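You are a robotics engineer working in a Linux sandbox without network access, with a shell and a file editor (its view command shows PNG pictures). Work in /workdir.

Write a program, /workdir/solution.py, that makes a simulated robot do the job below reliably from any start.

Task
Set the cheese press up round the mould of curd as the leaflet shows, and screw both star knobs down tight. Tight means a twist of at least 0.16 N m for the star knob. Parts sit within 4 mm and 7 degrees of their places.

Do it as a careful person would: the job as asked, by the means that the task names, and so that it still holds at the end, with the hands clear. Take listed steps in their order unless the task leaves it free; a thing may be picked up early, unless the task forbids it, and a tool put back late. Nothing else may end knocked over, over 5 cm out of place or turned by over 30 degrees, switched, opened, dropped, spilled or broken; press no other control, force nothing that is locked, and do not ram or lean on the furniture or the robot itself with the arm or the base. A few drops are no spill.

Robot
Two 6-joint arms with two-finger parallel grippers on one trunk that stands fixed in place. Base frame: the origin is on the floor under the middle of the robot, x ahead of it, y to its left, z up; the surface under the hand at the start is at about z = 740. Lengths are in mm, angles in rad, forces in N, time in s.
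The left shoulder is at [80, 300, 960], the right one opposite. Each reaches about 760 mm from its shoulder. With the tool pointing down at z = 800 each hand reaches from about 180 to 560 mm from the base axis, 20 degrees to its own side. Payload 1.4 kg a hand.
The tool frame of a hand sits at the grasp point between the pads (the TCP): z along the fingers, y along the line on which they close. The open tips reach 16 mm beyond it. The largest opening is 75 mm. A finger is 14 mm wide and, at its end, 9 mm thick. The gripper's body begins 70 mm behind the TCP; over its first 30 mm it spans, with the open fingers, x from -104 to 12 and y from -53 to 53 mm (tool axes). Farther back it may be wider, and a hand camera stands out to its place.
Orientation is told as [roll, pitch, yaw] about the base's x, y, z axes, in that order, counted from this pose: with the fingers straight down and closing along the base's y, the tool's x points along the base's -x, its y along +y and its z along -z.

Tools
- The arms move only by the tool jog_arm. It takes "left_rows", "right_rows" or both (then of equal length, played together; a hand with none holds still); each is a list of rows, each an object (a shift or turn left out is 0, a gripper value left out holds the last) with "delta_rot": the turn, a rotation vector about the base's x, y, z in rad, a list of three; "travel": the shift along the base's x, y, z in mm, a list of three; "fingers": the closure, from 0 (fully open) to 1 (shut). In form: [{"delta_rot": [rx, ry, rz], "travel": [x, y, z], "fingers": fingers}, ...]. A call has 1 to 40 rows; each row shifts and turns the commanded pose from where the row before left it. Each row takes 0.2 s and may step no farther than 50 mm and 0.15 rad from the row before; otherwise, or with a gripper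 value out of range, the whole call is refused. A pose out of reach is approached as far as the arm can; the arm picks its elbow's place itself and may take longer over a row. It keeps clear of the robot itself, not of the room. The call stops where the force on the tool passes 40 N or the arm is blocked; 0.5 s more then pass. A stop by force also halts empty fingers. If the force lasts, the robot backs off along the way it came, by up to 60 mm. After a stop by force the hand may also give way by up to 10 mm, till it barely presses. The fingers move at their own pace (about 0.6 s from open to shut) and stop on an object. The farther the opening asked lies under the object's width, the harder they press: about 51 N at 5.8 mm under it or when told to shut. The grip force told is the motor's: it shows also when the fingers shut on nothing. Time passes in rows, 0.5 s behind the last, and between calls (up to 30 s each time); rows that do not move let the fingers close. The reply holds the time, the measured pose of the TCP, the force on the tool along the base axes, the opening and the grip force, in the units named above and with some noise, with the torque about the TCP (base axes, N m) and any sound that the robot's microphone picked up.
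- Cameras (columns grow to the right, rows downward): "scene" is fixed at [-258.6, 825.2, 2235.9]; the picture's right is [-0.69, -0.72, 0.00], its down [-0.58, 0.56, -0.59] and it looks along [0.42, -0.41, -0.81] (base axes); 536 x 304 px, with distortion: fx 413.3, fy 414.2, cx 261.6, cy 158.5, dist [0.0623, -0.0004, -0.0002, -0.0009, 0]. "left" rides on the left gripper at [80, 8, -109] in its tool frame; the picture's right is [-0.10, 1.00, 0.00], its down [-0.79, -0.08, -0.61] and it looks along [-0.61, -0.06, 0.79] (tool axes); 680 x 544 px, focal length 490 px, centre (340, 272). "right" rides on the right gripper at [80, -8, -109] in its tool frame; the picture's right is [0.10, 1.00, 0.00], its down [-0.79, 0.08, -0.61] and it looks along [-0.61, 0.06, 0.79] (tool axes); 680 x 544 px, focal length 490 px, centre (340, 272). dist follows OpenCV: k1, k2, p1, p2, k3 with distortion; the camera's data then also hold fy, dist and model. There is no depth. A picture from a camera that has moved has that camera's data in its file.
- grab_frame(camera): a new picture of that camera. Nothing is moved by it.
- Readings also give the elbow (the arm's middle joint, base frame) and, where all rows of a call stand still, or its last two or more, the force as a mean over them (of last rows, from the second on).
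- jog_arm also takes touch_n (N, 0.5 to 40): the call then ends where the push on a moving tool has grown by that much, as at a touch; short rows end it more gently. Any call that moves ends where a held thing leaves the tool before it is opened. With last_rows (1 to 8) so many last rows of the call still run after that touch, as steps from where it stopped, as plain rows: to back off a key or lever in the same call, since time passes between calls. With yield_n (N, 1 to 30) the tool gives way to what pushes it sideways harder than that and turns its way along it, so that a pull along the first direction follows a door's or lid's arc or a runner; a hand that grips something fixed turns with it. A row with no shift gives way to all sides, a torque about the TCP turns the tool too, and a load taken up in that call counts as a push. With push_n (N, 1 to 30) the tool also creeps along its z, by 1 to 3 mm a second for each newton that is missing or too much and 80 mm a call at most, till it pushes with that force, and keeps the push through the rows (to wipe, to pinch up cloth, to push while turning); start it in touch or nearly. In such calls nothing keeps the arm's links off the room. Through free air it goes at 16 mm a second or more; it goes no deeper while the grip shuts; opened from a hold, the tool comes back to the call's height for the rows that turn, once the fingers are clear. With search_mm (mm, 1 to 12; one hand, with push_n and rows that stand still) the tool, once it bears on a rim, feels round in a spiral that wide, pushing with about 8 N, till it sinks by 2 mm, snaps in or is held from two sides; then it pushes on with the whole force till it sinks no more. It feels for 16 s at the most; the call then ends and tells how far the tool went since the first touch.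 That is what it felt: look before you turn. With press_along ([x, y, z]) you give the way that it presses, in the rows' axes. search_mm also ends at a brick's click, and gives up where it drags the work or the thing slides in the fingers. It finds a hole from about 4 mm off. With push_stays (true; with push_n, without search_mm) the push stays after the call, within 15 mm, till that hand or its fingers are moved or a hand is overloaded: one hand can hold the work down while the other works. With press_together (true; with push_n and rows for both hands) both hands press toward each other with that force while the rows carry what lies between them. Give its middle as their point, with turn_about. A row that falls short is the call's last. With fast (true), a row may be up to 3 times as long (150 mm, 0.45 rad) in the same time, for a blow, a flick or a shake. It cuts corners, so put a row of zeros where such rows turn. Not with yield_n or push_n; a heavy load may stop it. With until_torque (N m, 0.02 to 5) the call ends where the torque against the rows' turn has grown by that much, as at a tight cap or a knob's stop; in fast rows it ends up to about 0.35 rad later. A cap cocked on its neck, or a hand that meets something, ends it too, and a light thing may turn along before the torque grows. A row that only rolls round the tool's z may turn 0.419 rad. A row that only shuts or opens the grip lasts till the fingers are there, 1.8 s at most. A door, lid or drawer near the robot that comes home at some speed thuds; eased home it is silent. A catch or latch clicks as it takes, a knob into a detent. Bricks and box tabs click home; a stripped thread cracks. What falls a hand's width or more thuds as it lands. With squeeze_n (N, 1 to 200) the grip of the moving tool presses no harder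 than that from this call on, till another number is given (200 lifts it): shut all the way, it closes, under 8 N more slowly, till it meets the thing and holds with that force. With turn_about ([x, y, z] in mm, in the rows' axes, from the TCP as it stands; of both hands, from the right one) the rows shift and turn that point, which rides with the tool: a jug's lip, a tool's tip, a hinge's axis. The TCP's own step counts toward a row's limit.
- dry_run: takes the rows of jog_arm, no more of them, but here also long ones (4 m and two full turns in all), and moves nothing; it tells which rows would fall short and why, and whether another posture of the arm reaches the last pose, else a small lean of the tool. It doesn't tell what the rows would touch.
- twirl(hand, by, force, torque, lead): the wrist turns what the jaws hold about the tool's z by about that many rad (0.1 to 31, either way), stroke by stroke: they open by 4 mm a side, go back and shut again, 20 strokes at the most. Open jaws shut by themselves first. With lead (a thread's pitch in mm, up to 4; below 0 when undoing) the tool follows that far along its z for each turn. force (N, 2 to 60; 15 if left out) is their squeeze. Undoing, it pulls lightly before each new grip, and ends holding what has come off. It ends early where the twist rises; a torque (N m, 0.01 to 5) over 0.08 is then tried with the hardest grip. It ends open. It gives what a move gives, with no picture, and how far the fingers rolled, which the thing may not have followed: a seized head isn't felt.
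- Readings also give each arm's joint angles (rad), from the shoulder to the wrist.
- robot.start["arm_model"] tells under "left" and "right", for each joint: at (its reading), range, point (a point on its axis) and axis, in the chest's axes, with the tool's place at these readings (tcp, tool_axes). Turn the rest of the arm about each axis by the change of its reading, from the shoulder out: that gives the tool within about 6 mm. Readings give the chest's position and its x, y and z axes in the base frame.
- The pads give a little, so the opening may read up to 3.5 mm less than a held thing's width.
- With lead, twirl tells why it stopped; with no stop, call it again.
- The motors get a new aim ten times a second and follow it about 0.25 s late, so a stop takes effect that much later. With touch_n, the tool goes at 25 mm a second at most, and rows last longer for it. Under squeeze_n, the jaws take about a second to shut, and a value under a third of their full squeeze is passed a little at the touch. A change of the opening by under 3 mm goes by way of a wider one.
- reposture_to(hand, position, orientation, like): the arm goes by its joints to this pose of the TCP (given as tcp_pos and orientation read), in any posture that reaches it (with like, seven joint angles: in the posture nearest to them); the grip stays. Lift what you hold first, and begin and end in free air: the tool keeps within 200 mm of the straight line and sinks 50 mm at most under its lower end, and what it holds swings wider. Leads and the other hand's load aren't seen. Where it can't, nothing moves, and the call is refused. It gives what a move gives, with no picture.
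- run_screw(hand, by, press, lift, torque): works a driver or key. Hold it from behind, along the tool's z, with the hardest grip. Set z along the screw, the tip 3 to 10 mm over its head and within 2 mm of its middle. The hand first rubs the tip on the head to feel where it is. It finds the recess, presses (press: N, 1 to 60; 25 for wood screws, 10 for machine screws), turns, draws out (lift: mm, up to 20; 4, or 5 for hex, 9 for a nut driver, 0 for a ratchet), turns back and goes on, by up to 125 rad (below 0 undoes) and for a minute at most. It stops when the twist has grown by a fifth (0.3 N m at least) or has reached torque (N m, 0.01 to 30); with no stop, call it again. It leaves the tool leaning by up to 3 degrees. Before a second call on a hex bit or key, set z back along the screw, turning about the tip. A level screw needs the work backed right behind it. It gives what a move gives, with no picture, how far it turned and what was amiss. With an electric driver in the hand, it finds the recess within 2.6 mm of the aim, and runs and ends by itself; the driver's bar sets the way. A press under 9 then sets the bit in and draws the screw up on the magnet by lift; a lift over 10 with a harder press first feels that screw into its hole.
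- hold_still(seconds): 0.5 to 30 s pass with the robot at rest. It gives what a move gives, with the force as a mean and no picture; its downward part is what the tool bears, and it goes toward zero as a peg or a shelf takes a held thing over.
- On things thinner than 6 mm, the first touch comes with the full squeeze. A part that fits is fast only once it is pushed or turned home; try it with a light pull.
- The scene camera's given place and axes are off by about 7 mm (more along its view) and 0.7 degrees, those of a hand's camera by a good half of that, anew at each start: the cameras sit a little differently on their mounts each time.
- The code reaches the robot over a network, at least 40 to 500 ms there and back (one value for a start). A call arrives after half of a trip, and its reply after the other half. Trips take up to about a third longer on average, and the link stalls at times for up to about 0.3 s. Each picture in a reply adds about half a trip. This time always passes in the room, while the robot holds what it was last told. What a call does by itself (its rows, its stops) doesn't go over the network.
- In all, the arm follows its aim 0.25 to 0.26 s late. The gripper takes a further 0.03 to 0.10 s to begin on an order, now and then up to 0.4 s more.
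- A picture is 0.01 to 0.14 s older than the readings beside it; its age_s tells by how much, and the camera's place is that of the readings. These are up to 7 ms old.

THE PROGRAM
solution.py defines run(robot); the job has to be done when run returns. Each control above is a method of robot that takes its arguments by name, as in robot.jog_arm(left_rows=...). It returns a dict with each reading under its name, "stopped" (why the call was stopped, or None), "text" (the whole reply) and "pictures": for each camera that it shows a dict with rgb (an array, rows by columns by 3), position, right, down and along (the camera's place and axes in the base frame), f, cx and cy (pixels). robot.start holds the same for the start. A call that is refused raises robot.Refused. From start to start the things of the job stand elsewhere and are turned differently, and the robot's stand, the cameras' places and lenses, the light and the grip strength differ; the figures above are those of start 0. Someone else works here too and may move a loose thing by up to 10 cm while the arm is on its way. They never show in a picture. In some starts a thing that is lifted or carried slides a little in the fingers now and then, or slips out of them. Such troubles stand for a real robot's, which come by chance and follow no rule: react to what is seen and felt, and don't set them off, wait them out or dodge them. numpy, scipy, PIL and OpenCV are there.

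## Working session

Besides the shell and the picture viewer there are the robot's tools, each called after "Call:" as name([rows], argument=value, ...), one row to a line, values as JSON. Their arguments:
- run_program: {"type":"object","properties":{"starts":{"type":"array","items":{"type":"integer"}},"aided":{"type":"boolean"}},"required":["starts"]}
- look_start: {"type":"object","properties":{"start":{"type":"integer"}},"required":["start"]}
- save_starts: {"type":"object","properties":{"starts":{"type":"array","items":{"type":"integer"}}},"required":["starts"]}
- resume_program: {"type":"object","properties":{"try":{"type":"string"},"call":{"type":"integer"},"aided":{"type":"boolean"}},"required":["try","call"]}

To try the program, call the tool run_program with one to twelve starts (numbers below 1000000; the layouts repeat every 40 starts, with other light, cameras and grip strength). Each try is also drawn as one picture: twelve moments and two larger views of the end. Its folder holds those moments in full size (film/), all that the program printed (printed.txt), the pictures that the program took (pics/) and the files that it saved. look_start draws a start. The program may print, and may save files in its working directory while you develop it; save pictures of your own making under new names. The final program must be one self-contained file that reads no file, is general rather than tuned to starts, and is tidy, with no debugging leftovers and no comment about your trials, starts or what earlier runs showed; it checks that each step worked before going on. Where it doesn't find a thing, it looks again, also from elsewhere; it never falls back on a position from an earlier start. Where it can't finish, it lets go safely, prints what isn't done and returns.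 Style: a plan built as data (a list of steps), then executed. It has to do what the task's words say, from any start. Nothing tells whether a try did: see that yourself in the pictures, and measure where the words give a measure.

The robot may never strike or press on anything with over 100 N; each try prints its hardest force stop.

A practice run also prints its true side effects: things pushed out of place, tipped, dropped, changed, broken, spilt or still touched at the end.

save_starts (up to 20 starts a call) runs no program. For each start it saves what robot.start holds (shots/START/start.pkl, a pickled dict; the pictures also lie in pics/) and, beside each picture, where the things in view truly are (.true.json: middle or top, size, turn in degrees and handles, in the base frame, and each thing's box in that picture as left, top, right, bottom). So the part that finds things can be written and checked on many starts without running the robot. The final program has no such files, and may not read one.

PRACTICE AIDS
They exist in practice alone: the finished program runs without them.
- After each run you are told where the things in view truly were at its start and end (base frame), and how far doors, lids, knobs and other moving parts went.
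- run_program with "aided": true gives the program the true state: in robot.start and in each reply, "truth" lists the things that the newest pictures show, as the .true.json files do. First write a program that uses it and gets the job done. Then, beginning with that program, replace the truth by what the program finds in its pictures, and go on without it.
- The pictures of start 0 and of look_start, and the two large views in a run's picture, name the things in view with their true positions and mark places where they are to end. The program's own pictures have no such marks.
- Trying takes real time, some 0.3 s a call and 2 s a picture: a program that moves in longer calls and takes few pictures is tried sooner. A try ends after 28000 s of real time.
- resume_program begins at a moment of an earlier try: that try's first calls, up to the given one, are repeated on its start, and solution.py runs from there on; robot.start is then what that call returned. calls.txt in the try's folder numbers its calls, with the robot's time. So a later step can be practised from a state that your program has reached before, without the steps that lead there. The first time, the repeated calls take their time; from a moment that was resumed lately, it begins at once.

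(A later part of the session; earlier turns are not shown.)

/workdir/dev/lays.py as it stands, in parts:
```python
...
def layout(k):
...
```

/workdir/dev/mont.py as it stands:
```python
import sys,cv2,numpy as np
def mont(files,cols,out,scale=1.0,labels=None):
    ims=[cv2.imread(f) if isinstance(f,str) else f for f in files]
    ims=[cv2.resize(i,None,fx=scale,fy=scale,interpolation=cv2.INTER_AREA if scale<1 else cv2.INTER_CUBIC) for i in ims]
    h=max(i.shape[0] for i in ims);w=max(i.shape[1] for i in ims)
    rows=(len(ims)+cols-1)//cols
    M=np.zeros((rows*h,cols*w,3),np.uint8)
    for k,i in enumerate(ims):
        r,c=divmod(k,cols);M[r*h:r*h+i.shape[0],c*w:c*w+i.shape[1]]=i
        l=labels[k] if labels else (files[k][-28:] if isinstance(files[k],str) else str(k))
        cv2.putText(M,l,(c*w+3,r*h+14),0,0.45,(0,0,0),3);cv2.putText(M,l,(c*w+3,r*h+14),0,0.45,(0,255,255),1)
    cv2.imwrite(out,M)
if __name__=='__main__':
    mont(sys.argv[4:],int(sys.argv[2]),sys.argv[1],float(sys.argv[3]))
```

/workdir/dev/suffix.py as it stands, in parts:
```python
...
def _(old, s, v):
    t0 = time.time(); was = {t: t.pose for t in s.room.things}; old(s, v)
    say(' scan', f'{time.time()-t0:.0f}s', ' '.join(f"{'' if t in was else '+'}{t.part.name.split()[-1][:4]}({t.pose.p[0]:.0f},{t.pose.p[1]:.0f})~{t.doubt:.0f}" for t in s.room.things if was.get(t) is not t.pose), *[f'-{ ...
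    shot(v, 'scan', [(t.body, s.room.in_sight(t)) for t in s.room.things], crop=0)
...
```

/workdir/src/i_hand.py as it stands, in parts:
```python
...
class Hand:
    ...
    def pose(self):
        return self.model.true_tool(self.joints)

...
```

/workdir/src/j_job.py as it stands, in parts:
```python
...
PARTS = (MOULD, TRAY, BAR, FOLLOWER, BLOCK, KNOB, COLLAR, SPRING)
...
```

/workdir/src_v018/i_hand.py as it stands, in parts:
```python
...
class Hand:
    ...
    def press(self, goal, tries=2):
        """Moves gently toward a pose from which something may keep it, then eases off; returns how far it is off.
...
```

```bash
cd /workdir; cat src/d_vision.py; cat runs/022_start103/lines.txt | cut -c1-200 | head -40; ls runs | tail -12; cat dev/fin.py; cat dev/u14.py
```

```text
# ---------------------------------------------------------------- pictures

EDGE_CONTRAST = 2.0
OPPONENT_COLOURS = np.array([[33, 34, 33], [110, -110, 0], [55, 55, -110]], np.float32)


def sample(image, pixels):
    pixels = np.asarray(pixels, np.float32)
    if pixels.ndim == 2:
        return sample(image, pixels[:, None])[:, 0]
    return cv2.remap(image, pixels[..., 0], pixels[..., 1], cv2.INTER_LINEAR)


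def table_grey(rgb):
    """The colour of the bare table in a picture that shows much of it."""
    colours = rgb[::4, ::4].reshape(-1, 3) + 4.0
    colours = colours[(colours.mean(1) > 70) & (colours.mean(1) < 235)]
    tints, tint = np.log(colours[:, [0, 2]] / colours[:, [1]]), np.array([0.03, -0.04])
    for spread in (0.15, 0.1, 0.06):
        near = np.linalg.norm(tints - tint, axis=1) < spread
        tint = np.median(tints[near], axis=0)
    return np.median(colours[near, 1]) * np.exp([tint[0], 0, tint[1]])


def in_colour(hsv, colour):
    return cv2.inRange(hsv, *zip(*np.array(colour, float))) // 255


class View:
    """A hand camera's picture, with the readings that place it."""

    def __init__(self, picture, model, joints, opening, grey):
        self.model, self.joints, self.opening = model, joints, opening
        self.focal, self.centre = picture["f"], np.array([picture["cx"], picture["cy"]]) - 0.5
        balanced = (picture["rgb"] / grey).astype(np.float32)
        self.hsv = cv2.cvtColor(cv2.blur(balanced, (3, 3)), cv2.COLOR_RGB2HSV)
        self.tones = cv2.transform(np.sqrt(cv2.GaussianBlur(balanced, (0, 0), 0.7) + 0.05), OPPONENT_COLOURS)
        self.place()

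    def place(self, margin=4):
        """Takes the camera's pose from the arm's model and masks the gripper."""
        self.tool = self.model.true_tool(self.joints)
        self.camera = self.tool @ self.model.mount
        covered = np.zeros(self.hsv.shape[:2], np.uint8)
        for piece in gripper_pieces(self.model.side, self.opening):
            hull = cv2.convexHull(self.project(self.tool.world(piece)).round().astype(np.int32))
            cv2.fillConvexPoly(covered, hull, 1)
        covered[-30:] = 1
        self.free = 1 - cv2.dilate(covered, np.ones((2 * margin + 1,) * 2, np.uint8)).astype(np.float32)
        self.in_front = []

    def between_fingers(self):
        """The same view for a thing in the grip, which may stand before the fingers as well as behind them."""
        view = copy(self)
        view.free = np.ones_like(self.free)
        pieces = gripper_pieces(self.model.side, self.opening + 3)
        view.in_front = [Body(Shape([Hull(piece) for piece in pieces], []), self.tool)]
        return view

    def project(self, points, camera=None):
        ahead = (camera or self.camera).local(points)
        return self.focal * ahead[..., :2] / np.maximum(ahead[..., 2:], 1) + self.centre

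    def on_level(self, pixels, z):
        """Where the rays of these pixels meet the height z."""
        flat = (np.asarray(pixels, float) - self.centre) / self.focal
        rays = np.concatenate([flat, np.ones_like(flat[..., :1])], axis=-1) @ self.camera.R.T
        return self.camera.p + rays * (z - self.camera.p[2]) / np.minimum(rays[..., 2:], -1e-3)

    def shows(self, points, others=()):
        seen = sample(self.free, self.project(points)) > 0.99
        for body in (*others, *self.in_front):
            seen &= ~body.hides(self.camera.p, points)
        return seen

    def outline(self, body, others=()):
        """The body's edge samples in sight: points, pixels, normals in the picture, weights."""
        edges = body.shape.edges(body.pose.local(self.camera.p))
        edges = edges[self.shows(body.pose.world(edges[:, :3]), [body, *others])]
        points = body.pose.world(edges[:, :3])
        pixels = self.project(points)
        along = self.project(points + 0.1 * edges[:, 3:6] @ body.pose.R.T) - pixels
        return points, pixels, unit(along[:, ::-1] * [-1, 1] + 1e-12), edges[:, 6]

    def nearest_edges(self, pixels, normals, blur):
        """How far along each normal the likeliest edge lies, and how clear it is (0 to 1)."""
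        reach = np.ceil(2.5 * blur) + 1
        offsets = np.arange(-reach, reach + 0.1, 0.5)
        lines = pixels[:, None] + offsets[:, None] * normals[:, None]
        beside = (normals[:, ::-1] * [1, -1])[:, None]
        tones = sum(sample(self.tones, lines + k * beside) for k in (-1.5, 0, 1.5)) / 3
        step = np.linalg.norm(tones[:, 2:] - tones[:, :-2], axis=2)
        before, middle, after = step[:, :-2], step[:, 1:-1], step[:, 2:]
        peaks = (middle >= before) & (middle > after) & (sample(self.free, lines)[:, 2:-2] > 0.99)
        clear = peaks * middle ** 2 / (middle ** 2 + EDGE_CONTRAST ** 2)
        fine = offsets[2:-2] + 0.25 * np.clip((before - after) / np.minimum(before - 2 * middle + after, -1e-6), -1, 1)
        best = np.arange(len(pixels)), (clear * np.exp(-0.5 * (offsets[2:-2] / (1.5 * blur)) ** 2)).argmax(1)
        return fine[best], clear[best]

    def on_edges(self, pixels, normals, weights, blur=1.0):
        """For each try (a column of pixels), the share of an outline that lies on edges."""
        smooth, across = cv2.GaussianBlur(self.tones, (0, 0), blur), normals[:, None].astype(np.float32)
        step = sample(smooth, pixels + across) - sample(smooth, pixels - across)
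        step, counted = np.einsum("ijk,ijk->ij", step, step) * blur / 4, sample(self.free, pixels) * weights[:, None]
        return (counted * step / (step + EDGE_CONTRAST ** 2)).sum(0) / (counted.sum(0) + 0.15 * weights.sum())


@dataclass
class Match:
    pose: Pose
    score: float  # the share of the outline in sight that lies on edges
    samples: int  # how much of the outline is in sight
    stray: float = 0.0  # how unlikely the pose was beforehand

    @property
    def merit(self):
        return self.score - 0.008 * self.stray


def fit(view, body, spread, others=(), frame=None, start=None):
    """Lays a body's outline on a picture's edges.

    spread tells how far the body may be off: three shifts and three turns in frame (the base's axes at the
    body if left out). The search begins at the pose start.
    """
    frame = frame or Pose(body.pose.p, np.eye(3))
    first = frame.inverse() @ (start or body.pose) @ body.pose.inverse() @ frame
    prior, x = np.diag(np.maximum(spread, 1e-6) ** -2.0), np.r_[first.p, rotvec(first.R)]

    def moved():
        return frame @ Pose(x[:3], turn(x[3:])) @ frame.inverse() @ body.pose

    for blur in (5, 3.5, 2.5, 1.5, 1, 1)[bool(start):]:
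        points, pixels, normals, weights = view.outline(Body(body.shape, moved()), others)
        if len(points) < 6:
            return Match(body.pose, 0.0, 0)
        gaps, clear = view.nearest_edges(pixels, normals, blur)
        slope = np.stack([((view.project(points + 0.01 * axis) - pixels) * normals).sum(1) * 100
                          for axis in frame.R.T], axis=1)
        slope, change = np.c_[slope, np.cross(frame.local(points) - x[:3], slope)], np.zeros(6)
        for tolerance in (1, 0.7, 0.5, 0.5):
            trust = weights * clear / (1 + ((gaps - slope @ change) / (tolerance * blur)) ** 2) ** 2 / (2 * blur) ** 2
            change = np.linalg.solve(slope.T @ (slope * trust[:, None]) + prior, slope.T @ (trust * gaps) - prior @ x)
        x = x + change
    agrees = np.abs(gaps - slope @ change) < 1.2
    return Match(moved(), float((weights * clear * agrees).sum() / weights.sum()), len(points), x @ prior @ x)


def likely_starts(view, body, spread, others, frame, colour, count):
    """Tries a body's outline at many poses within spread; returns the best few, each with how well it fits."""
    frame, outline = frame or Pose(body.pose.p, np.eye(3)), view.outline(body, others)
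    if len(outline[0]) < 6:
        return []
    points, _, normals, weights = (column[::len(column) // 90 + 1] for column in outline)
    moves = np.random.default_rng(0).normal(size=(700 * count, 6))
    likely, moves = -0.004 * (moves ** 2).sum(1), moves * spread
    turns = Rotation.from_rotvec(moves[:, 3:]).as_matrix()
    pixels = view.project(frame.world((turns @ frame.local(points).T).transpose(2, 0, 1) + moves[:, :3]))
    pixels, starts = pixels.astype(np.float32), []
    likely += view.on_edges(pixels, normals, weights, np.clip(pixels[0].std(0).mean() / 7, 1, 2.5))
    if colour:
        likely += 0.4 * sample(in_colour(view.hsv, colour), 0.9 * pixels + 0.1 * pixels.mean(0)).mean(0)
    for _ in range(count):
        k = likely.argmax()
        starts.append((likely[k], body, frame @ Pose(moves[k, :3], turns[k]) @ frame.inverse() @ body.pose))
        likely[np.abs(pixels[::8] - pixels[::8, [k]]).mean((0, 2)) < 2.5] = -np.inf
    return starts


def fit_widely(view, shape, guesses, spread, others=(), frame=None, colour=None, count=5):
    """Like fit, for a thing that may be off by much more than the width of its edges; returns several matches."""
    bodies = [Body(shape, guess) for guess in guesses]
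    edges = bodies[0].pose.world(shape.edges(bodies[0].pose.local(view.camera.p))[:, :3])
    cloud = edges + np.random.default_rng(0).normal(size=edges.shape) * max(spread[:3])
    others = [other for other in others if other.hides(view.camera.p, np.vstack([edges, cloud])).any()]
    starts = [start for body in bodies
              for start in likely_starts(view, body, spread, others, frame, colour, max(count // len(bodies), 2))]
    starts = sorted(starts, key=lambda start: -start[0])[:count] + [(0, bodies[0], None)]
    return [fit(view, body, spread, others, frame, start) for _, body, start in starts]
[1]   mv l 1 [ 399.  301. 1003.] err [-2.6 -1.1  1. ] [-0.1  0.1  0.1] F [0.6, -0.3, -0.7] w 75.1  
[2]   mv r 1 [ 397. -301.  999.] err [ 3.2  0.2 -2.7] [ 0.1  0.4 -0.2] F [2.5, -0.9, 0.4] w 75.2  
[3]   mv r 1 [ 330. -390. 1010.] err [-0.6 -2.6  2.1] [-0.4 -0.3 -0.2] F [3.6, -1.7, 1.8] w 75.2  
[4]   mv l 1 [ 341.   88. 1003.] err [ 1.8  0.  -2. ] [ 0.1  0.  -0.1] F [-0.5, 0.2, -0.4] w 75.1  
[6]   mv l 1 [ 316.   -8. 1003.] err [0.7 2.9 1.8] [-0.2 -0.1 -0.3] F [-3.9, 6.9, -3.9] w 75.1  
[8]   mv l 1 [ 395.  163. 1025.] err [-1.4  0.1  1.9] [ 0.4 -0.6  0.6] F [-0.4, 0.3, -0.3] w 75.1  
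[10]   mv l 1 [ 303.   82. 1005.] err [ 0.6 -4.  -4.3] [-0.3  0.1 -0.3] F [1.8, 0.3, 1.3] w 75.1  
[12]   mv l 1 [ 348.   76. 1033.] err [0.6 1.3 1.5] [-0.3 -0.2  0.4] F [-4.4, 4.9, -4.2] w 75.1  
[14]   mv l 1 [ 432.  170. 1018.] err [0.8 0.  1.2] [ 0.5 -0.  -0.1] F [-2.7, -0.6, -0.1] w 75.1  
[16]   mv l 1 [ 285.  239. 1025.] err [ 3.3 -1.5 -2. ] [ 0.1 -0.6 -0.2] F [1.0, -0.9, 1.5] w 75.1  
[17] TROUBLE the left camera did not find the press and its own fingers
[18]   mv l 1 [ 330.  390. 1010.] err [-4.3 -0.1  1.1] [-0.6 -0.1 -0.2] F [0.5, -1.0, -0.3] w 75.1  
020_start52
020_start58
020_start77
021_start58
022_start100
022_start101
022_start103
022_start105
022_start108
022_start111
022_start115
022_start119
import sys,glob,pickle,time
sys.path.insert(0,'/workdir/dev')
from mont import mont
for _f in sorted(glob.glob('/workdir/src/*.py')): exec(compile(open(_f).read(),_f,'exec'))
np.set_printoptions(linewidth=200,suppress=True,precision=2)
def reading(r,sd): return Pose(np.array(r[sd+'_tcp_pos']),Rotation.from_euler('xyz',r[sd+'_orientation']).as_matrix()@FINGERS_DOWN)
def mkview(e,M,grey):
    sd=e[1];v=View(e[3],M[sd],joints_for(sd,reading(e[5],sd)),e[5][sd+'_gripper_width'],grey[sd]);v.rgb=e[3]['rgb'];v.tag=e[2];return v
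def draw(v,bodies,z=1,crop=False,gamma=.7,others=(),pad=25):
    img=(255*(v.rgb[:,:,::-1]/255.)**gamma*(0.7+0.3*v.free[...,None])).astype(np.uint8)
    U=[v.outline(b,[o for o in bodies if o is not b]+list(others))[1] for b in bodies];o=np.zeros(2)
    if crop and len(U[0]):
        lo,hi=U[0].min(0),U[0].max(0);r=int((hi-lo).max()/2+pad);o=((lo+hi)/2-r).round();z=crop/(2*r)
        img=cv2.warpAffine(img,np.array([[1,0,-o[0]],[0,1,-o[1]]]),(2*r,2*r))
    img=cv2.resize(img,None,fx=z,fy=z,interpolation=cv2.INTER_CUBIC)
    for k,uu in enumerate(U):
        for u in uu: cv2.circle(img,tuple((((u-o+.5)*z-.5)*16).round().astype(int).tolist()),14,[(0,0,255),(0,255,0),(255,0,255)][min(k,2)],-1,cv2.LINE_AA,4)
    return img[::-1,::-1].copy()
def calrun(path,verbose=False):
    L=pickle.load(open(path,'rb'));P=[e for e in L if e[0]=='pic'];M={s:ArmModel(s) for s in SIDES};S=[];press=None
    grey={s:table_grey([e for e in P if e[1]==s][0][3]['rgb']) for s in SIDES}
    for sd in SIDES:
        for e in [e for e in P if e[1]==sd and e[2]=='finger'][:1]:
            S.append(sight_fingers(mkview(e,M,grey)));calibrate(list(M.values()),S,press or upright(0,0))
        for e in [e for e in P if e[1]==sd and e[2]=='cal']:
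            v=mkview(e,M,grey);r=find_board(v);s=sight_press(v,r) if r else None
            if s: S.append(s);press,ms=calibrate(list(M.values()),S,press or r)
            if verbose: print(sd,r and r.p,s is not None,press and press.p)
    if verbose:
        print(ms,heading(press.R[:,0])/DEG)
        for m in M.values(): print(m.errors*np.r_[[1/DEG]*6,1,1,1,[1/DEG]*3,1,1,1])
    return L,P,M,grey,press,S
from fin import *
exec(open('dev/lays.py').read())
M={s:ArmModel(s) for s in SIDES}
def test(k,only=None):
    room=layout(k);out=[];t0=time.time()
    for i,step in enumerate(PLAN[:11]):
        part=step.part;goal=room.press@upright(*step.at,step.seat,step.yaw);c=room.loose(part);rise=step.entry-step.seat
        if not c: continue
        th=max(c,key=lambda t:t.pose.p[1]);s=part.name.split()[-1][:4];tried=[]
        for it in range(3 if only is None or i in only else 0):
            lift=max(goal.p[2]+rise+HOVER-th.pose.p[2],10) if np.linalg.norm((th.pose.p-goal.p)[:2])<20 else 27
            ca,end=plan_carry(M,room,th,goal,lift,rise+HOVER,tried)
            if not ca: s+=f' FAIL{th.pose.p[:2]}';break
            grip=grip_pose(*ca.manner[1:]);b=with_load(hand_balls(ca.side,part.width),part,grip.inverse());tried.append(ca.manner)
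            r=route(M[ca.side],ca.take.tool.shifted(UP*lift),ca.leave.tool.shifted(UP*(rise+HOVER if end is goal else 16)),b,room.obstacles(th)+[TABLE_TOP])
            s+=f" {ca.side[0]}{ca.manner[2]/DEG:.0f}/{ca.cost:.1f}"+('' if r else ' NOROUTE');th.pose=ca.leave.tool@grip.inverse()
            if end is goal:break
        th.pose=goal;th.fitted=True
        if only is None or i in only: out.append(s)
    for th in room.things:
        if th.part is KNOB: sd,g,y=plan_strokes(M,room,th);out.append(f'{sd[0]}{len(y)}')
    print(k,room.press.p[:2],'|'.join(out),round(time.time()-t0),flush=True)
if __name__=='__main__':
    only=eval(sys.argv[1])
    for k in map(int,sys.argv[2:]): test(k,only)
```

```bash
cd /workdir; grep -n -E "STATE|TROUBLE|plan |scan" runs/022_start101/lines.txt | cut -c1-220 | head -60; ls runs/022_start101; cat src/b_shapes.py
```

```text
15:[24]  scan 12s +bar(417,-88)~4 +bloc(594,101)~4 +knob(420,-257)~5
16:[24]  scan 2s +moul(709,66)~17
17:[24]  scan 7s knob(419,-255)~4 moul(706,69)~14
18:[24]  scan 6s +knob(580,-330)~4 +spri(514,-349)~14
19:[24]  scan 4s +tray(451,147)~7
21:[26]  scan 10s knob(579,-329)~3 spri(517,-354)~3 +coll(432,-382)~5 +spri(548,-445)~3
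23:[28]  scan 1s 
25:[30]  scan 7s knob(580,-329)~3 spri(519,-354)~3 spri(551,-445)~3
27:[32]  scan 2s knob(419,-253)~3
30:[35]  scan 2s bloc(594,100)~3 moul(706,67)~10 +tray(450,144)~6 +foll(582,275)~9 -whey tray
32:[37]  scan 1s bloc(593,103)~3 moul(702,72)~3
34:[39]  scan 1s bloc(592,103)~3
36:[41]  scan 1s tray(448,143)~3 foll(581,274)~3
38:[43]  scan 1s bar(417,-88)~3
39:[43] STATE 0
41:[45]  scan 1s bloc(593,100)~3 tray(449,144)~3
42:[45] plan whey tray [449.2 144.4 740.6] y25.3 l0.0 right tilt 53 at (-4, 60, 18.5) cost 2.0 yaw 37>20 direct 3s
116:[99] STATE 1
119:[102]  scan 0s moul(701,72)~3
120:[102] plan mould [701.1  72.1 741.8] y0.0 l0.1 left tilt 60 at (4, 41, 73) cost 1.7 yaw -20>10 direct 2s
124:[105] TROUBLE the mould is not where it was
127:[108]  scan 1s  -mould
129:[110]  scan 0s bloc(595,100)~3
131:[112]  scan 0s 
133:[114]  scan 0s +moul(798,57)~9
135:[116]  scan 0s moul(788,59)~4
136:[116] plan mould [788.4  58.5 741.1] y0.0 l0.0 None None 0s
137:[116] TROUBLE no hand can bring the mould to its place
140:[119]  scan 1s moul(787,59)~4
141:[119] plan mould [786.8  59.  742.7] y0.0 l0.0 None None 0s
142:[119] TROUBLE no hand can bring the mould to its place
144:[121]  scan 0s moul(788,60)~4
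145:[121] plan mould [787.6  60.2 744. ] y0.0 l0.1 None None 0s
146:[121] TROUBLE no hand can bring the mould to its place
148:[123]  scan 0s moul(787,61)~4
149:[123] plan mould [786.7  61.1 742.8] y-0.0 l0.1 None None 0s
150:[123] TROUBLE no hand can bring the mould to its place
152:[125]  scan 0s moul(787,61)~4
153:[125] plan mould [786.8  61.3 743.3] y-0.0 l0.1 None None 0s
154:[125] TROUBLE no hand can bring the mould to its place
156:[127]  scan 0s moul(787,62)~4
157:[127] plan mould [787.3  62.3 743.1] y-0.0 l0.1 None None 0s
158:[127] TROUBLE no hand can bring the mould to its place
160:[129]  scan 1s moul(787,63)~4
161:[129] plan mould [787.1  62.6 743.2] y-0.0 l0.1 None None 0s
162:[129] TROUBLE no hand can bring the mould to its place
163:[129] TROUBLE it was not possible to fit the mould
calls.txt
film
film.png
lines.txt
log.pkl
ov
pics
printed.txt
solution.py
state0.pkl
state1.pkl


# ---------------------------------------------------------------- solids and their visible edges

def signed_distance(*excess):
    """The distance to a solid, from how far points lie beyond each of its bounds."""
    excess = np.array(excess)
    return np.minimum(excess.max(0), 0) + np.sqrt((np.maximum(excess, 0) ** 2).sum(0))


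def span_between(start, way, low, high):
    """Where rays enter and leave a layer, as fractions of their way."""
    way = np.where(np.abs(way) < 1e-6, 1e-6, way)
    a, b = (low + 0.2 - start) / way, (high - 0.2 - start) / way
    return np.minimum(a, b), np.maximum(a, b)


def span_in_circle(start, way, radius):
    a, b = (way ** 2).sum(1) + 1e-9, way @ start
    half = np.sqrt(np.maximum(b * b - a * (start @ start - radius ** 2), 0))
    return (-b - half) / a, (-b + half) / a


@dataclass
class Drum:
    """An upright cylinder, or with a bore a tube."""
    radius: float
    low: float
    high: float
    bore: float = 0.0
    at: tuple = (0.0, 0.0)

    @property
    def reach(self):
        return np.hypot(np.hypot(*self.at) + self.radius, self.high)

    def distance(self, points):
        r, z = np.hypot(points[:, 0] - self.at[0], points[:, 1] - self.at[1]), points[:, 2]
        across = np.maximum(r - self.radius, self.bore - r) if self.bore else r - self.radius
        return signed_distance(across, np.maximum(self.low - z, z - self.high))

    def hides(self, eye, points):
        way, start = points - eye, eye[:2] - self.at
        a, b = span_between(eye[2], way[:, 2], self.low, self.high)
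        c, d = span_in_circle(start, way[:, :2], self.radius - 0.2)
        enter, leave = np.maximum(np.maximum(a, c), 0), np.minimum(np.minimum(b, d), 1)
        if not self.bore:
            return enter < leave
        c, d = span_in_circle(start, way[:, :2], self.bore + 0.2)
        return (enter < leave) & ((enter < c) | (leave > d))


class Box:
    def __init__(self, low, high, frame=ORIGIN):
        self.low, self.high, self.frame = np.array(low, float), np.array(high, float), frame
        self.corners = frame.world(list(product(*zip(low, high))))
        self.reach = np.linalg.norm(self.corners, axis=1).max()

    def distance(self, points):
        points = self.frame.local(points)
        return signed_distance(*np.maximum(self.low - points, points - self.high).T)

    def hides(self, eye, points):
        a, b = span_between(self.frame.local(eye), (points - eye) @ self.frame.R, self.low, self.high)
        return np.maximum(a.max(1), 0) < np.minimum(b.min(1), 1)

    def edges(self, spacing=6.0):
        pairs = [[i, i | bit] for i in range(8) for bit in (1, 2, 4) if not i & bit]
        return np.vstack([path(self.corners[pair], spacing) for pair in pairs])


class Hull:
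    """The convex solid round some points."""

    def __init__(self, points):
        self.faces, self.reach = ConvexHull(points).equations, np.linalg.norm(points, axis=1).max()

    def hides(self, eye, points):
        outside, inward = self.faces[:, :3] @ eye + self.faces[:, 3], (eye - points) @ self.faces[:, :3].T
        crossing = outside / np.where(np.abs(inward) < 1e-9, 1e-9, inward)
        return np.where(inward > -1e-9, crossing, 0).max(1) < np.where(inward > -1e-9, 1, crossing).min(1).clip(max=1)


def path(corners, spacing=3.0, weight=1.0):
    """Edge samples along a polyline: rows of point, direction and weight."""
    corners, rows = np.array(corners, float), []
    for a, b in zip(corners, corners[1:]):
        n = int(np.ceil(np.linalg.norm(b - a) / spacing))
        rows.append(np.c_[a + np.outer(np.arange(n) + 0.5, b - a) / n, np.tile([*unit(b - a), weight], (n, 1))])
    return np.vstack(rows)


def ring(radius, z, at=(0, 0), weight=1.0):
    n = int(np.clip(3 * radius, 12, 72))
    a = np.arange(n) * 2 * np.pi / n
    return np.c_[at[0] + radius * np.cos(a), at[1] + radius * np.sin(a), np.full(n, z),
                 -np.sin(a), np.cos(a), np.zeros(n), np.full(n, weight)]


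def flanks(drum, eye):
    """Edge samples along the two sides of a drum's silhouette."""
    toward = eye[:2] - drum.at
    half = np.arccos(min(drum.radius / np.linalg.norm(toward), 1))
    n = int(np.clip((drum.high - drum.low) / 2.5, 3, 36))
    z = np.tile(drum.low + (drum.high - drum.low) * (np.arange(n) + 0.5) / n, 2)
    a = np.repeat(heading(toward) + np.array([-half, half]), n)
    return np.c_[drum.at + drum.radius * np.c_[np.cos(a), np.sin(a)], z, np.tile([0, 0, 1, 1], (2 * n, 1))]


class Shape:
    def __init__(self, solids, marks, rounds=()):
        self.solids, self.marks, self.rounds = solids, np.vstack([np.zeros((0, 7)), *marks]), rounds
        self.reach = max((solid.reach for solid in solids), default=0)

    def edges(self, eye):
        return np.vstack([self.marks] + [flanks(drum, eye) for drum in self.rounds])


class Coil(Shape):
    """A right-handed helix of round wire, of which only the silhouette counts."""

    def __init__(self, radius, wire, low, high, turns):
        super().__init__([Drum(radius, low + 3.5 * wire, high - 3.5 * wire)], [])
        a = np.linspace(0, 2 * np.pi * turns, int(36 * turns) + 1)
        self.line = np.c_[radius * np.cos(a), radius * np.sin(a), np.linspace(low + wire, high - wire, len(a))]
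        self.along, self.wire = unit(np.gradient(self.line, axis=0)), wire

    def edges(self, eye):
        sight = self.line - eye
        aside = self.wire * unit(np.cross(self.along, sight))
        aside, line = np.vstack([aside, -aside]), np.tile(self.line, (2, 1))
        misses = (sight ** 2).sum(1) - (unit(line + 1.5 * aside - eye) @ sight.T) ** 2
        outermost = misses.min(1) > 1.4 * self.wire ** 2
        return np.c_[line + aside, np.tile(self.along, (2, 1)), np.ones(len(line))][outermost]


class Star(Shape):
    """A head with six lobes on a hub."""

    def __init__(self, radius, hub, low, high):
        a = np.arange(37) * 10 * DEG
        self.rim = (radius - 2.4 * (1 - np.cos(6 * a)))[:, None] * np.c_[np.cos(a), np.sin(a)]
        self.low, self.high, hub = low, high, Drum(hub, 0, low)
        lobes = [Drum(4.6, low, high, at=at * (1 - 5 / radius)) for at in self.rim[:-1:6]]
        rims = [path(np.c_[self.rim, np.full(37, z)], 9) for z in (low, high)]
        super().__init__([hub, Drum(radius - 5, low, high), *lobes], [*rims, ring(hub.radius, 0)], [hub])

    def edges(self, eye):
        bearings = wrap(heading((self.rim - eye[:2]).T) - heading(-eye))
        sides = self.rim[[bearings.argmin(), bearings.argmax()]]
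        return np.vstack([super().edges(eye)] + [path([(*at, self.low), (*at, self.high)], 2) for at in sides])


@dataclass
class Body:
    shape: Shape
    pose: Pose

    def distance(self, points):
        points = self.pose.local(points)
        return np.min([solid.distance(points) for solid in self.shape.solids], axis=0)

    def hides(self, eye, points):
        eye, points = self.pose.local(eye), self.pose.local(points)
        return np.any([np.zeros(len(points))] + [solid.hides(eye, points) for solid in self.shape.solids], axis=0)


class Group:
    """Bodies that count as one shape."""

    def __init__(self, bodies):
        self.solids = bodies

    def edges(self, eye):
        rows = [(body.pose, body.shape.edges(body.pose.local(eye))) for body in self.solids]
        return np.vstack([np.c_[pose.world(e[:, :3]), e[:, 3:6] @ pose.R.T, e[:, 6]] for pose, e in rows])
```

```bash
cd /workdir; cat dev/lays.py; cat runs/022_start101/printed.txt | tail -30; ls runs/022_start101/film runs/022_start101/pics | tail -50
```

```text
import json
KIND=dict(tray=TRAY,mould=MOULD,follower=FOLLOWER,block=BLOCK,bar=BAR,spring=SPRING,collar=COLLAR,knob=KNOB)
def layout(k):
    T={}
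    for f in glob.glob(f'/workdir/shots/{k}/**/*.true.json',recursive=True):
        d=json.load(open(f));d=d if isinstance(d,list) else d.get('things',d)
        for t in d: T[(t['name'],tuple(t['centre']))]=t
    N={t['name']:t for t in T.values()}
    for n,o in (('cream spout',(-127,-565)),('linen tray',(-166,657)),('separator leaflet',(143,-675))):
        if n in N: c=np.array(N[n]['centre'][:2])-o
    room=Room();room.press=upright(*c);lf=N.get('press leaflet',dict(centre=c+[190,-150],yaw=-90))
    room.fixtures=[STAND,Body(PRESS,room.press),Body(NEIGHBOURS,room.press),Body(LEAFLET,upright(*lf['centre'][:2],yaw=(lf['yaw']+90)*DEG)@upright(-96.5,0,0)@LEAFLET_LEAN)]
    room.things=[Thing(KIND[t['name'].split()[-1]],upright(*t['centre'][:2],yaw=t['yaw']*DEG)) for t in T.values() if t['name'].split()[-1] in KIND and t['name'] not in('linen tray','tap block')]
    return room
While trying to fit the mould: the mould is not where it was.
While trying to fit the mould: no hand can bring the mould to its place.
While trying to fit the mould: no hand can bring the mould to its place.
While trying to fit the mould: no hand can bring the mould to its place.
While trying to fit the mould: no hand can bring the mould to its place.
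While trying to fit the mould: no hand can bring the mould to its place.
While trying to fit the mould: no hand can bring the mould to its place.
While trying to fit the mould: no hand can bring the mould to its place.
Giving up: it was not possible to fit the mould. Not done: fit the mould; fit the follower; fit the pusher block; fit the bar; fit the spring on the left rod; fit the spring on the right rod; fit the collar on the left rod; fit the collar on the right rod; fit the star knob on the left rod; fit the star knob on the right rod; tighten the knob on the left rod; tighten the knob on the right rod.
calls 130 cpu 69 troubles 9
055_left.json
055_left.png
057_left.json
057_left.png
062_right.json
062_right.png
065_right.json
065_right.png
070_right.json
070_right.png
072_right.json
072_right.png
077_right.json
077_right.png
090_right.json
090_right.png
094_right.json
094_right.png
107_right.json
107_right.png
111_right.json
111_right.png
120_right.json
120_right.png
124_left.json
124_left.png
127_left.json
127_left.png
131_left.json
131_left.png
133_left.json
133_left.png
135_left.json
135_left.png
137_left.json
137_left.png
140_left.json
140_left.png
143_left.json
143_left.png
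145_left.json
145_left.png
147_left.json
147_left.png
149_left.json
149_left.png
152_left.json
152_left.png
154_left.json
154_left.png
```

View /workdir/runs/022_start101/film.png

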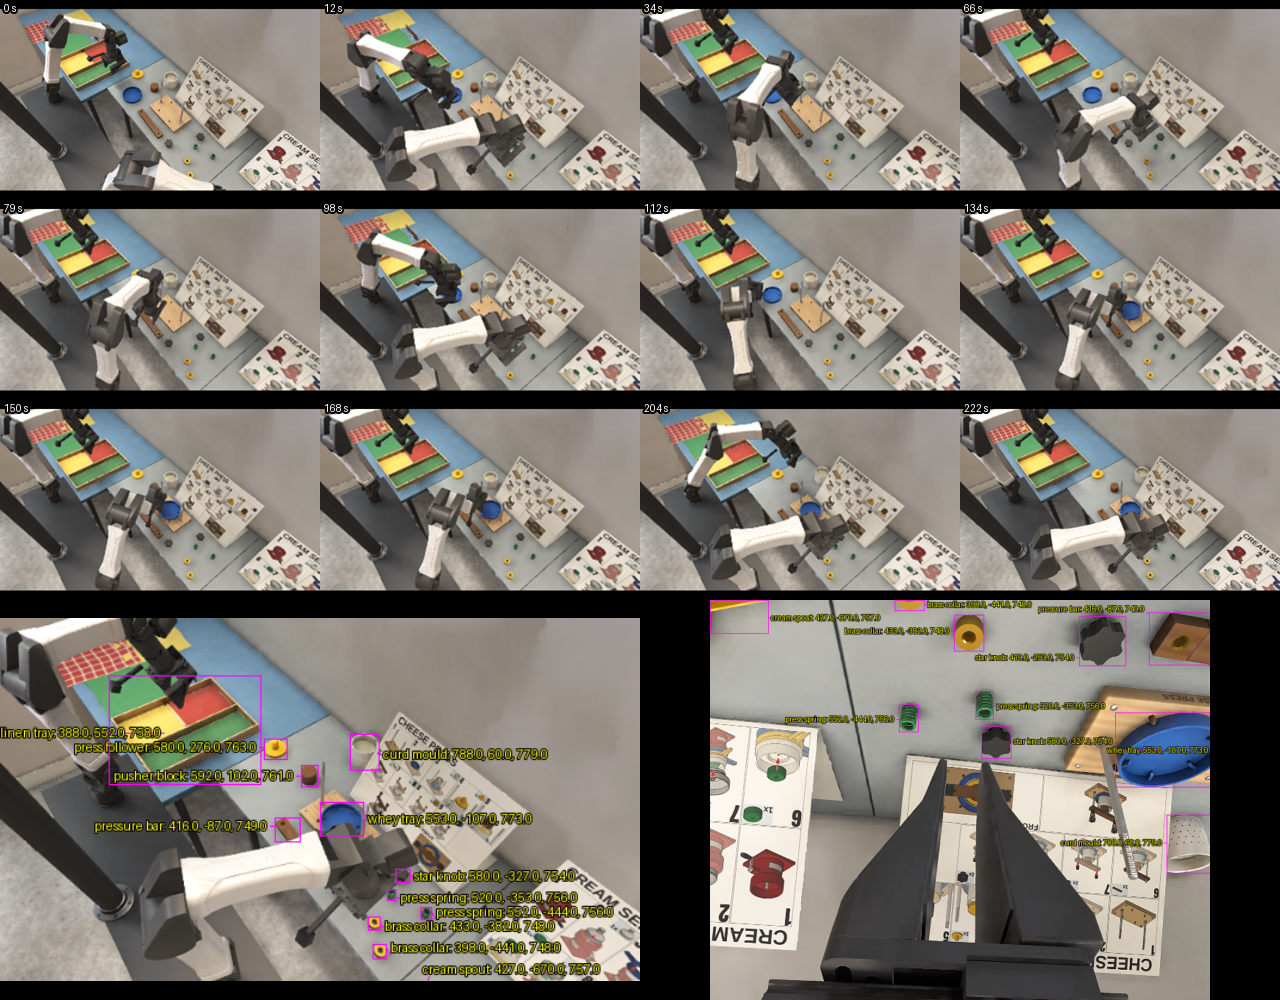

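```bash
cd /workdir; for f in runs/0{1,2}*/lines.txt; do grep -H -E "not where it was|missed the|slipped|has slid" $f | cut -c1-140; done; cat > dev/c1.py <<'E'
from fin import *
exec(open('dev/lays.py').read())
for k in range(40):
    r=layout(k)
    print(k,r.press.p[:2].round(),' '.join(f"{t.part.name.split()[-1][:4]}({t.pose.p[0]:.0f},{t.pose.p[1]:.0f})" for t in sorted(r.things,key=lambda t:PARTS.index(t.part))))
E
python dev/c1.py
```

```text
runs/012_start17/lines.txt:[198] TROUBLE the spring is not where it was
runs/012_start17/lines.txt:[210] TROUBLE the spring is not where it was
runs/013_start31/lines.txt:[56] TROUBLE the fingers missed the whey tray
runs/014_start42/lines.txt:[277] TROUBLE the star knob is not where it was
runs/014_start42/lines.txt:[325] TROUBLE the star knob is not where it was
runs/014_start42/lines.txt:[332] TROUBLE the star knob is not where it was
runs/014_start42/lines.txt:[339] TROUBLE the star knob is not where it was
runs/014_start42/lines.txt:[346] TROUBLE the star knob is not where it was
runs/014_start42/lines.txt:[353] TROUBLE the star knob is not where it was
runs/014_start42/lines.txt:[360] TROUBLE the star knob is not where it was
runs/014_start42/lines.txt:[367] TROUBLE the star knob is not where it was
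runs/014_start42/lines.txt:[374] TROUBLE the star knob is not where it was
runs/014_start47/lines.txt:[286] TROUBLE the star knob is not where it was
runs/014_start61/lines.txt:[50] TROUBLE the whey tray is not where it was
runs/014_start61/lines.txt:[57] TROUBLE the whey tray is not where it was
runs/014_start61/lines.txt:[64] TROUBLE the whey tray is not where it was
runs/014_start61/lines.txt:[71] TROUBLE the whey tray is not where it was
runs/014_start61/lines.txt:[78] TROUBLE the whey tray is not where it was
runs/014_start61/lines.txt:[85] TROUBLE the whey tray is not where it was
runs/014_start61/lines.txt:[92] TROUBLE the whey tray is not where it was
runs/014_start61/lines.txt:[99] TROUBLE the whey tray is not where it was
runs/014_start65/lines.txt:[186] TROUBLE the spring is not where it was
runs/014_start65/lines.txt:[189] TROUBLE the spring is not where it was
runs/014_start65/lines.txt:[192] TROUBLE the spring is not where it was
runs/014_start65/lines.txt:[195] TROUBLE the spring is not where it was
runs/014_start65/lines.txt:[198] TROUBLE the spring is not where it was
runs/014_start65/lines.txt:[201] TROUBLE the spring is not where it was
runs/014_start65/lines.txt:[204] TROUBLE the spring is not where it was
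runs/014_start71/lines.txt:[77] TROUBLE the mould is not where it was
runs/014_start71/lines.txt:[87] TROUBLE the mould is not where it was
runs/014_start71/lines.txt:[138] TROUBLE the follower is not where it was
runs/014_start71/lines.txt:[144] TROUBLE the follower is not where it was
runs/014_start71/lines.txt:[149] TROUBLE the follower is not where it was
runs/014_start71/lines.txt:[152] TROUBLE the follower is not where it was
runs/014_start71/lines.txt:[155] TROUBLE the follower is not where it was
runs/014_start71/lines.txt:[160] TROUBLE the follower is not where it was
runs/014_start71/lines.txt:[165] TROUBLE the follower is not where it was
runs/015_start47/lines.txt:[225] TROUBLE the bar is not where it was
runs/015_start47/lines.txt:[493] TROUBLE the collar is not where it was
runs/015_start65/lines.txt:[232] TROUBLE the bar is not where it was
runs/017_start80/lines.txt:[50] TROUBLE the whey tray is not where it was
runs/017_start92/lines.txt:[68] TROUBLE the mould is not where it was
runs/017_start92/lines.txt:[292] TROUBLE the collar slipped out of the right hand
runs/017_start95/lines.txt:[75] TROUBLE the mould is not where it was
runs/018_start67/lines.txt:[77] TROUBLE the mould is not where it was
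runs/020_start41/lines.txt:[47] TROUBLE the whey tray is not where it was
runs/022_start101/lines.txt:[105] TROUBLE the mould is not where it was
runs/022_start108/lines.txt:[253] TROUBLE the collar is not where it was
runs/022_start115/lines.txt:[172] TROUBLE the bar is not where it was
runs/022_start119/lines.txt:[195] TROUBLE the spring is not where it was
0 [554.  95.] moul(718,278) tray(490,323) bar(434,109) foll(665,431) bloc(404,453) knob(476,-267) knob(417,-150) coll(480,-186) coll(500,-123) spri(410,-29) spri(419,-253)
1 [554.  -5.] moul(693,212) tray(437,212) bar(419,25) foll(587,346) bloc(557,207) knob(555,-302) knob(457,-267) coll(579,-367) coll(400,-157) spri(544,-148) spri(464,-171)
2 [454.  95.] moul(529,262) tray(358,308) bar(333,113) foll(430,439) bloc(650,395) knob(506,-273) knob(335,-185) coll(468,-92) coll(438,-174) spri(302,-250) spri(341,-100)
3 [454.  95.] moul(632,252) tray(360,318) bar(319,80) foll(537,367) bloc(411,464) knob(396,-231) knob(465,-225) coll(470,-54) coll(338,-168) spri(363,-82) spri(289,-145)
4 [454. -55.] moul(581,85) tray(390,163) bar(331,-56) foll(608,272) bloc(315,294) knob(461,-394) knob(336,-291) coll(454,-248) coll(324,-197) spri(271,94) spri(390,-224)
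5 [454.  -5.] moul(545,174) tray(365,209) bar(332,-38) foll(614,307) bloc(497,293) knob(439,-293) knob(467,-367) coll(335,-216) coll(506,-206) spri(416,-228) spri(303,-277)
6 [404.  45.] moul(591,201) tray(320,284) bar(260,-25) foll(517,340) bloc(295,405) knob(344,-291) knob(424,-184) coll(381,-118) coll(325,-93) spri(302,-241) spri(295,-169)
7 [ 504. -105.] moul(618,105) tray(443,111) bar(364,-162) foll(504,285) bloc(390,250) knob(453,-445) knob(367,-351) coll(520,-346) coll(442,-302) spri(504,-288) spri(452,-352)
8 [504.  -5.] moul(661,197) tray(410,224) bar(389,10) foll(716,365) bloc(383,388) knob(508,-170) knob(472,-297) coll(398,-199) coll(371,-290) spri(335,110) spri(545,-352)
9 [ 504. -105.] moul(603,41) tray(400,103) bar(364,-105) foll(527,151) bloc(529,249) knob(461,-372) knob(461,-464) coll(482,-277) coll(369,-388) spri(342,-458) spri(334,-329)
10 [454. -55.] moul(648,103) tray(429,138) bar(325,-75) foll(618,257) bloc(490,265) knob(360,-225) knob(460,-344) coll(270,-84) coll(369,-403) spri(404,-323) spri(478,-418)
11 [ 454. -105.] moul(607,48) tray(436,133) bar(317,-95) foll(448,282) bloc(627,193) knob(379,-369) knob(316,-461) coll(277,-310) coll(485,-402) spri(291,-244) spri(345,-258)
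12 [554.  45.] moul(693,243) tray(468,289) bar(397,26) foll(638,383) bloc(454,440) knob(564,-116) knob(528,-258) coll(505,-164) spri(459,-255) spri(409,-198)
13 [554.  45.] moul(654,245) tray(443,245) bar(438,55) foll(632,377) bloc(420,399) knob(533,-132) knob(540,-281) coll(460,-166) spri(585,-195) spri(394,-164)
14 [454. -55.] moul(629,234) tray(349,113) bar(309,-99) foll(384,292) bloc(579,68) knob(403,-361) knob(477,-228) coll(352,-298) coll(294,-337) spri(310,-408) spri(372,-97)
15 [ 504. -105.] moul(523,155) tray(371,122) bar(392,-145) foll(710,99) bloc(429,268) knob(430,-391) knob(400,-302) coll(316,-99) coll(376,-478) spri(524,-466) spri(542,-281)
16 [504.  -5.] moul(686,131) tray(432,222) bar(363,22) foll(595,385) bloc(389,343) knob(405,-277) knob(544,-362) coll(328,-147) coll(453,-216) spri(521,-260) spri(510,-152)
17 [454.  45.] moul(508,314) tray(346,228) bar(309,32) foll(635,360) bloc(355,404) knob(473,-135) knob(383,-171) coll(368,-249) coll(335,-109) spri(309,-180) spri(463,-232)
18 [554. -55.] moul(736,124) tray(544,152) bar(426,-39) foll(527,313) bloc(766,245) knob(586,-213) knob(513,-269) coll(447,-255) coll(573,-371) spri(429,-181) spri(493,-342)
19 [454.  45.] moul(619,217) tray(332,256) bar(334,48) foll(557,348) bloc(384,390) knob(387,-271) knob(478,-287) coll(280,20) coll(423,-151) spri(324,-295) spri(346,-182)
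20 [504.  45.] moul(540,241) tray(368,286) bar(346,82) foll(555,372) bloc(403,415) knob(341,-201) knob(485,-290) coll(417,-61) coll(424,-178) spri(411,-131) spri(398,83)
21 [ 554. -105.] moul(701,71) tray(449,145) bar(416,-87) foll(580,276) bloc(592,102) knob(419,-253) knob(580,-327) coll(398,-441) coll(433,-382) spri(520,-353) spri(552,-444)
22 [504.  -5.] moul(623,169) tray(428,245) bar(374,-49) foll(585,347) bloc(399,363) knob(473,-318) knob(369,-311) coll(496,147) coll(429,-211) spri(355,-241) spri(443,-129)
23 [404.  45.] moul(465,254) tray(308,260) bar(276,68) foll(590,278) bloc(342,384) knob(383,-157) knob(403,-318) coll(335,-283) coll(432,-244) spri(221,-87) spri(247,-246)
24 [454. -55.] moul(562,150) tray(325,176) bar(321,-44) foll(489,274) bloc(346,326) knob(471,-207) knob(423,-351) coll(356,-391) coll(377,-263) spri(320,-317) spri(474,-276)
25 [454.  45.] moul(556,201) tray(384,251) bar(340,-46) foll(555,350) bloc(372,393) knob(402,-330) knob(417,-217) coll(340,-233) coll(476,-298) spri(463,-79) spri(415,-278)
26 [504.  45.] moul(586,253) tray(438,239) bar(388,31) foll(690,374) bloc(553,389) knob(519,-322) knob(393,-202) coll(544,-143) coll(350,-299) spri(499,-190) spri(458,-108)
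27 [504.  45.] moul(529,241) tray(390,384) bar(348,68) foll(532,399) bloc(657,354) knob(540,-89) knob(372,-97) coll(393,-285) coll(473,-315) spri(531,-154) spri(371,-205)
28 [454.  -5.] moul(603,147) tray(380,213) bar(339,-18) foll(612,304) bloc(408,385) knob(435,-329) knob(493,-224) coll(316,-176) coll(294,-375) spri(405,-190) spri(298,-240)
29 [504.  45.] moul(634,268) tray(437,284) bar(379,67) foll(625,420) bloc(459,415) knob(429,-182) knob(489,-252) coll(356,-123) coll(406,-251) spri(411,-97) spri(538,-195)
30 [504.  -5.] moul(668,153) tray(398,228) bar(368,-72) foll(596,306) bloc(394,360) knob(434,-363) knob(508,-294) coll(485,-164) coll(371,-273) spri(416,-239) spri(536,-376)
31 [554.  -5.] moul(731,163) tray(465,231) bar(434,42) foll(701,325) bloc(519,358) knob(564,-168) knob(409,-302) coll(483,-322) coll(489,-238) spri(475,-382) spri(403,-198)
32 [504. -55.] moul(642,148) tray(429,162) bar(374,-93) foll(653,276) bloc(323,292) knob(461,-360) knob(361,-303) coll(395,-236) coll(457,-252) spri(526,-379) spri(319,-85)
33 [404.  45.] moul(519,201) tray(267,278) bar(268,47) foll(558,357) bloc(263,417) knob(278,-165) knob(388,-214) coll(427,-120) coll(320,-236) spri(275,-114) spri(345,-290)
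34 [ 504. -105.] moul(622,94) tray(445,111) bar(355,-109) foll(648,249) bloc(382,246) knob(507,-429) knob(544,-334) coll(461,-296) coll(424,-357) spri(414,-306) spri(367,-340)
35 [454.  -5.] moul(491,191) tray(319,275) bar(325,-18) foll(607,285) bloc(610,181) knob(402,-317) knob(493,-354) coll(425,-189) coll(490,-176) spri(258,26) spri(478,-241)
36 [454.  45.] moul(626,202) tray(406,270) bar(323,70) foll(585,343) bloc(369,402) knob(332,-220) knob(337,-105) coll(349,-287) coll(449,-111) spri(424,-202) spri(498,-259)
37 [ 504. -105.] moul(672,65) tray(516,106) bar(384,-104) foll(493,244) bloc(361,230) knob(512,-339) knob(427,-455) coll(346,-369) coll(426,-365) spri(424,-281) spri(470,-247)
38 [554.  -5.] moul(683,185) tray(446,227) bar(460,-53) foll(504,358) bloc(410,100) knob(489,-232) knob(556,-334) coll(392,11) coll(381,-305) spri(436,-309) spri(557,-172)
39 [504.  -5.] moul(655,156) tray(366,206) bar(377,-31) foll(551,311) bloc(370,346) knob(525,-164) knob(449,-154) coll(389,-229) coll(366,-304) spri(537,-243) spri(328,-40)
```

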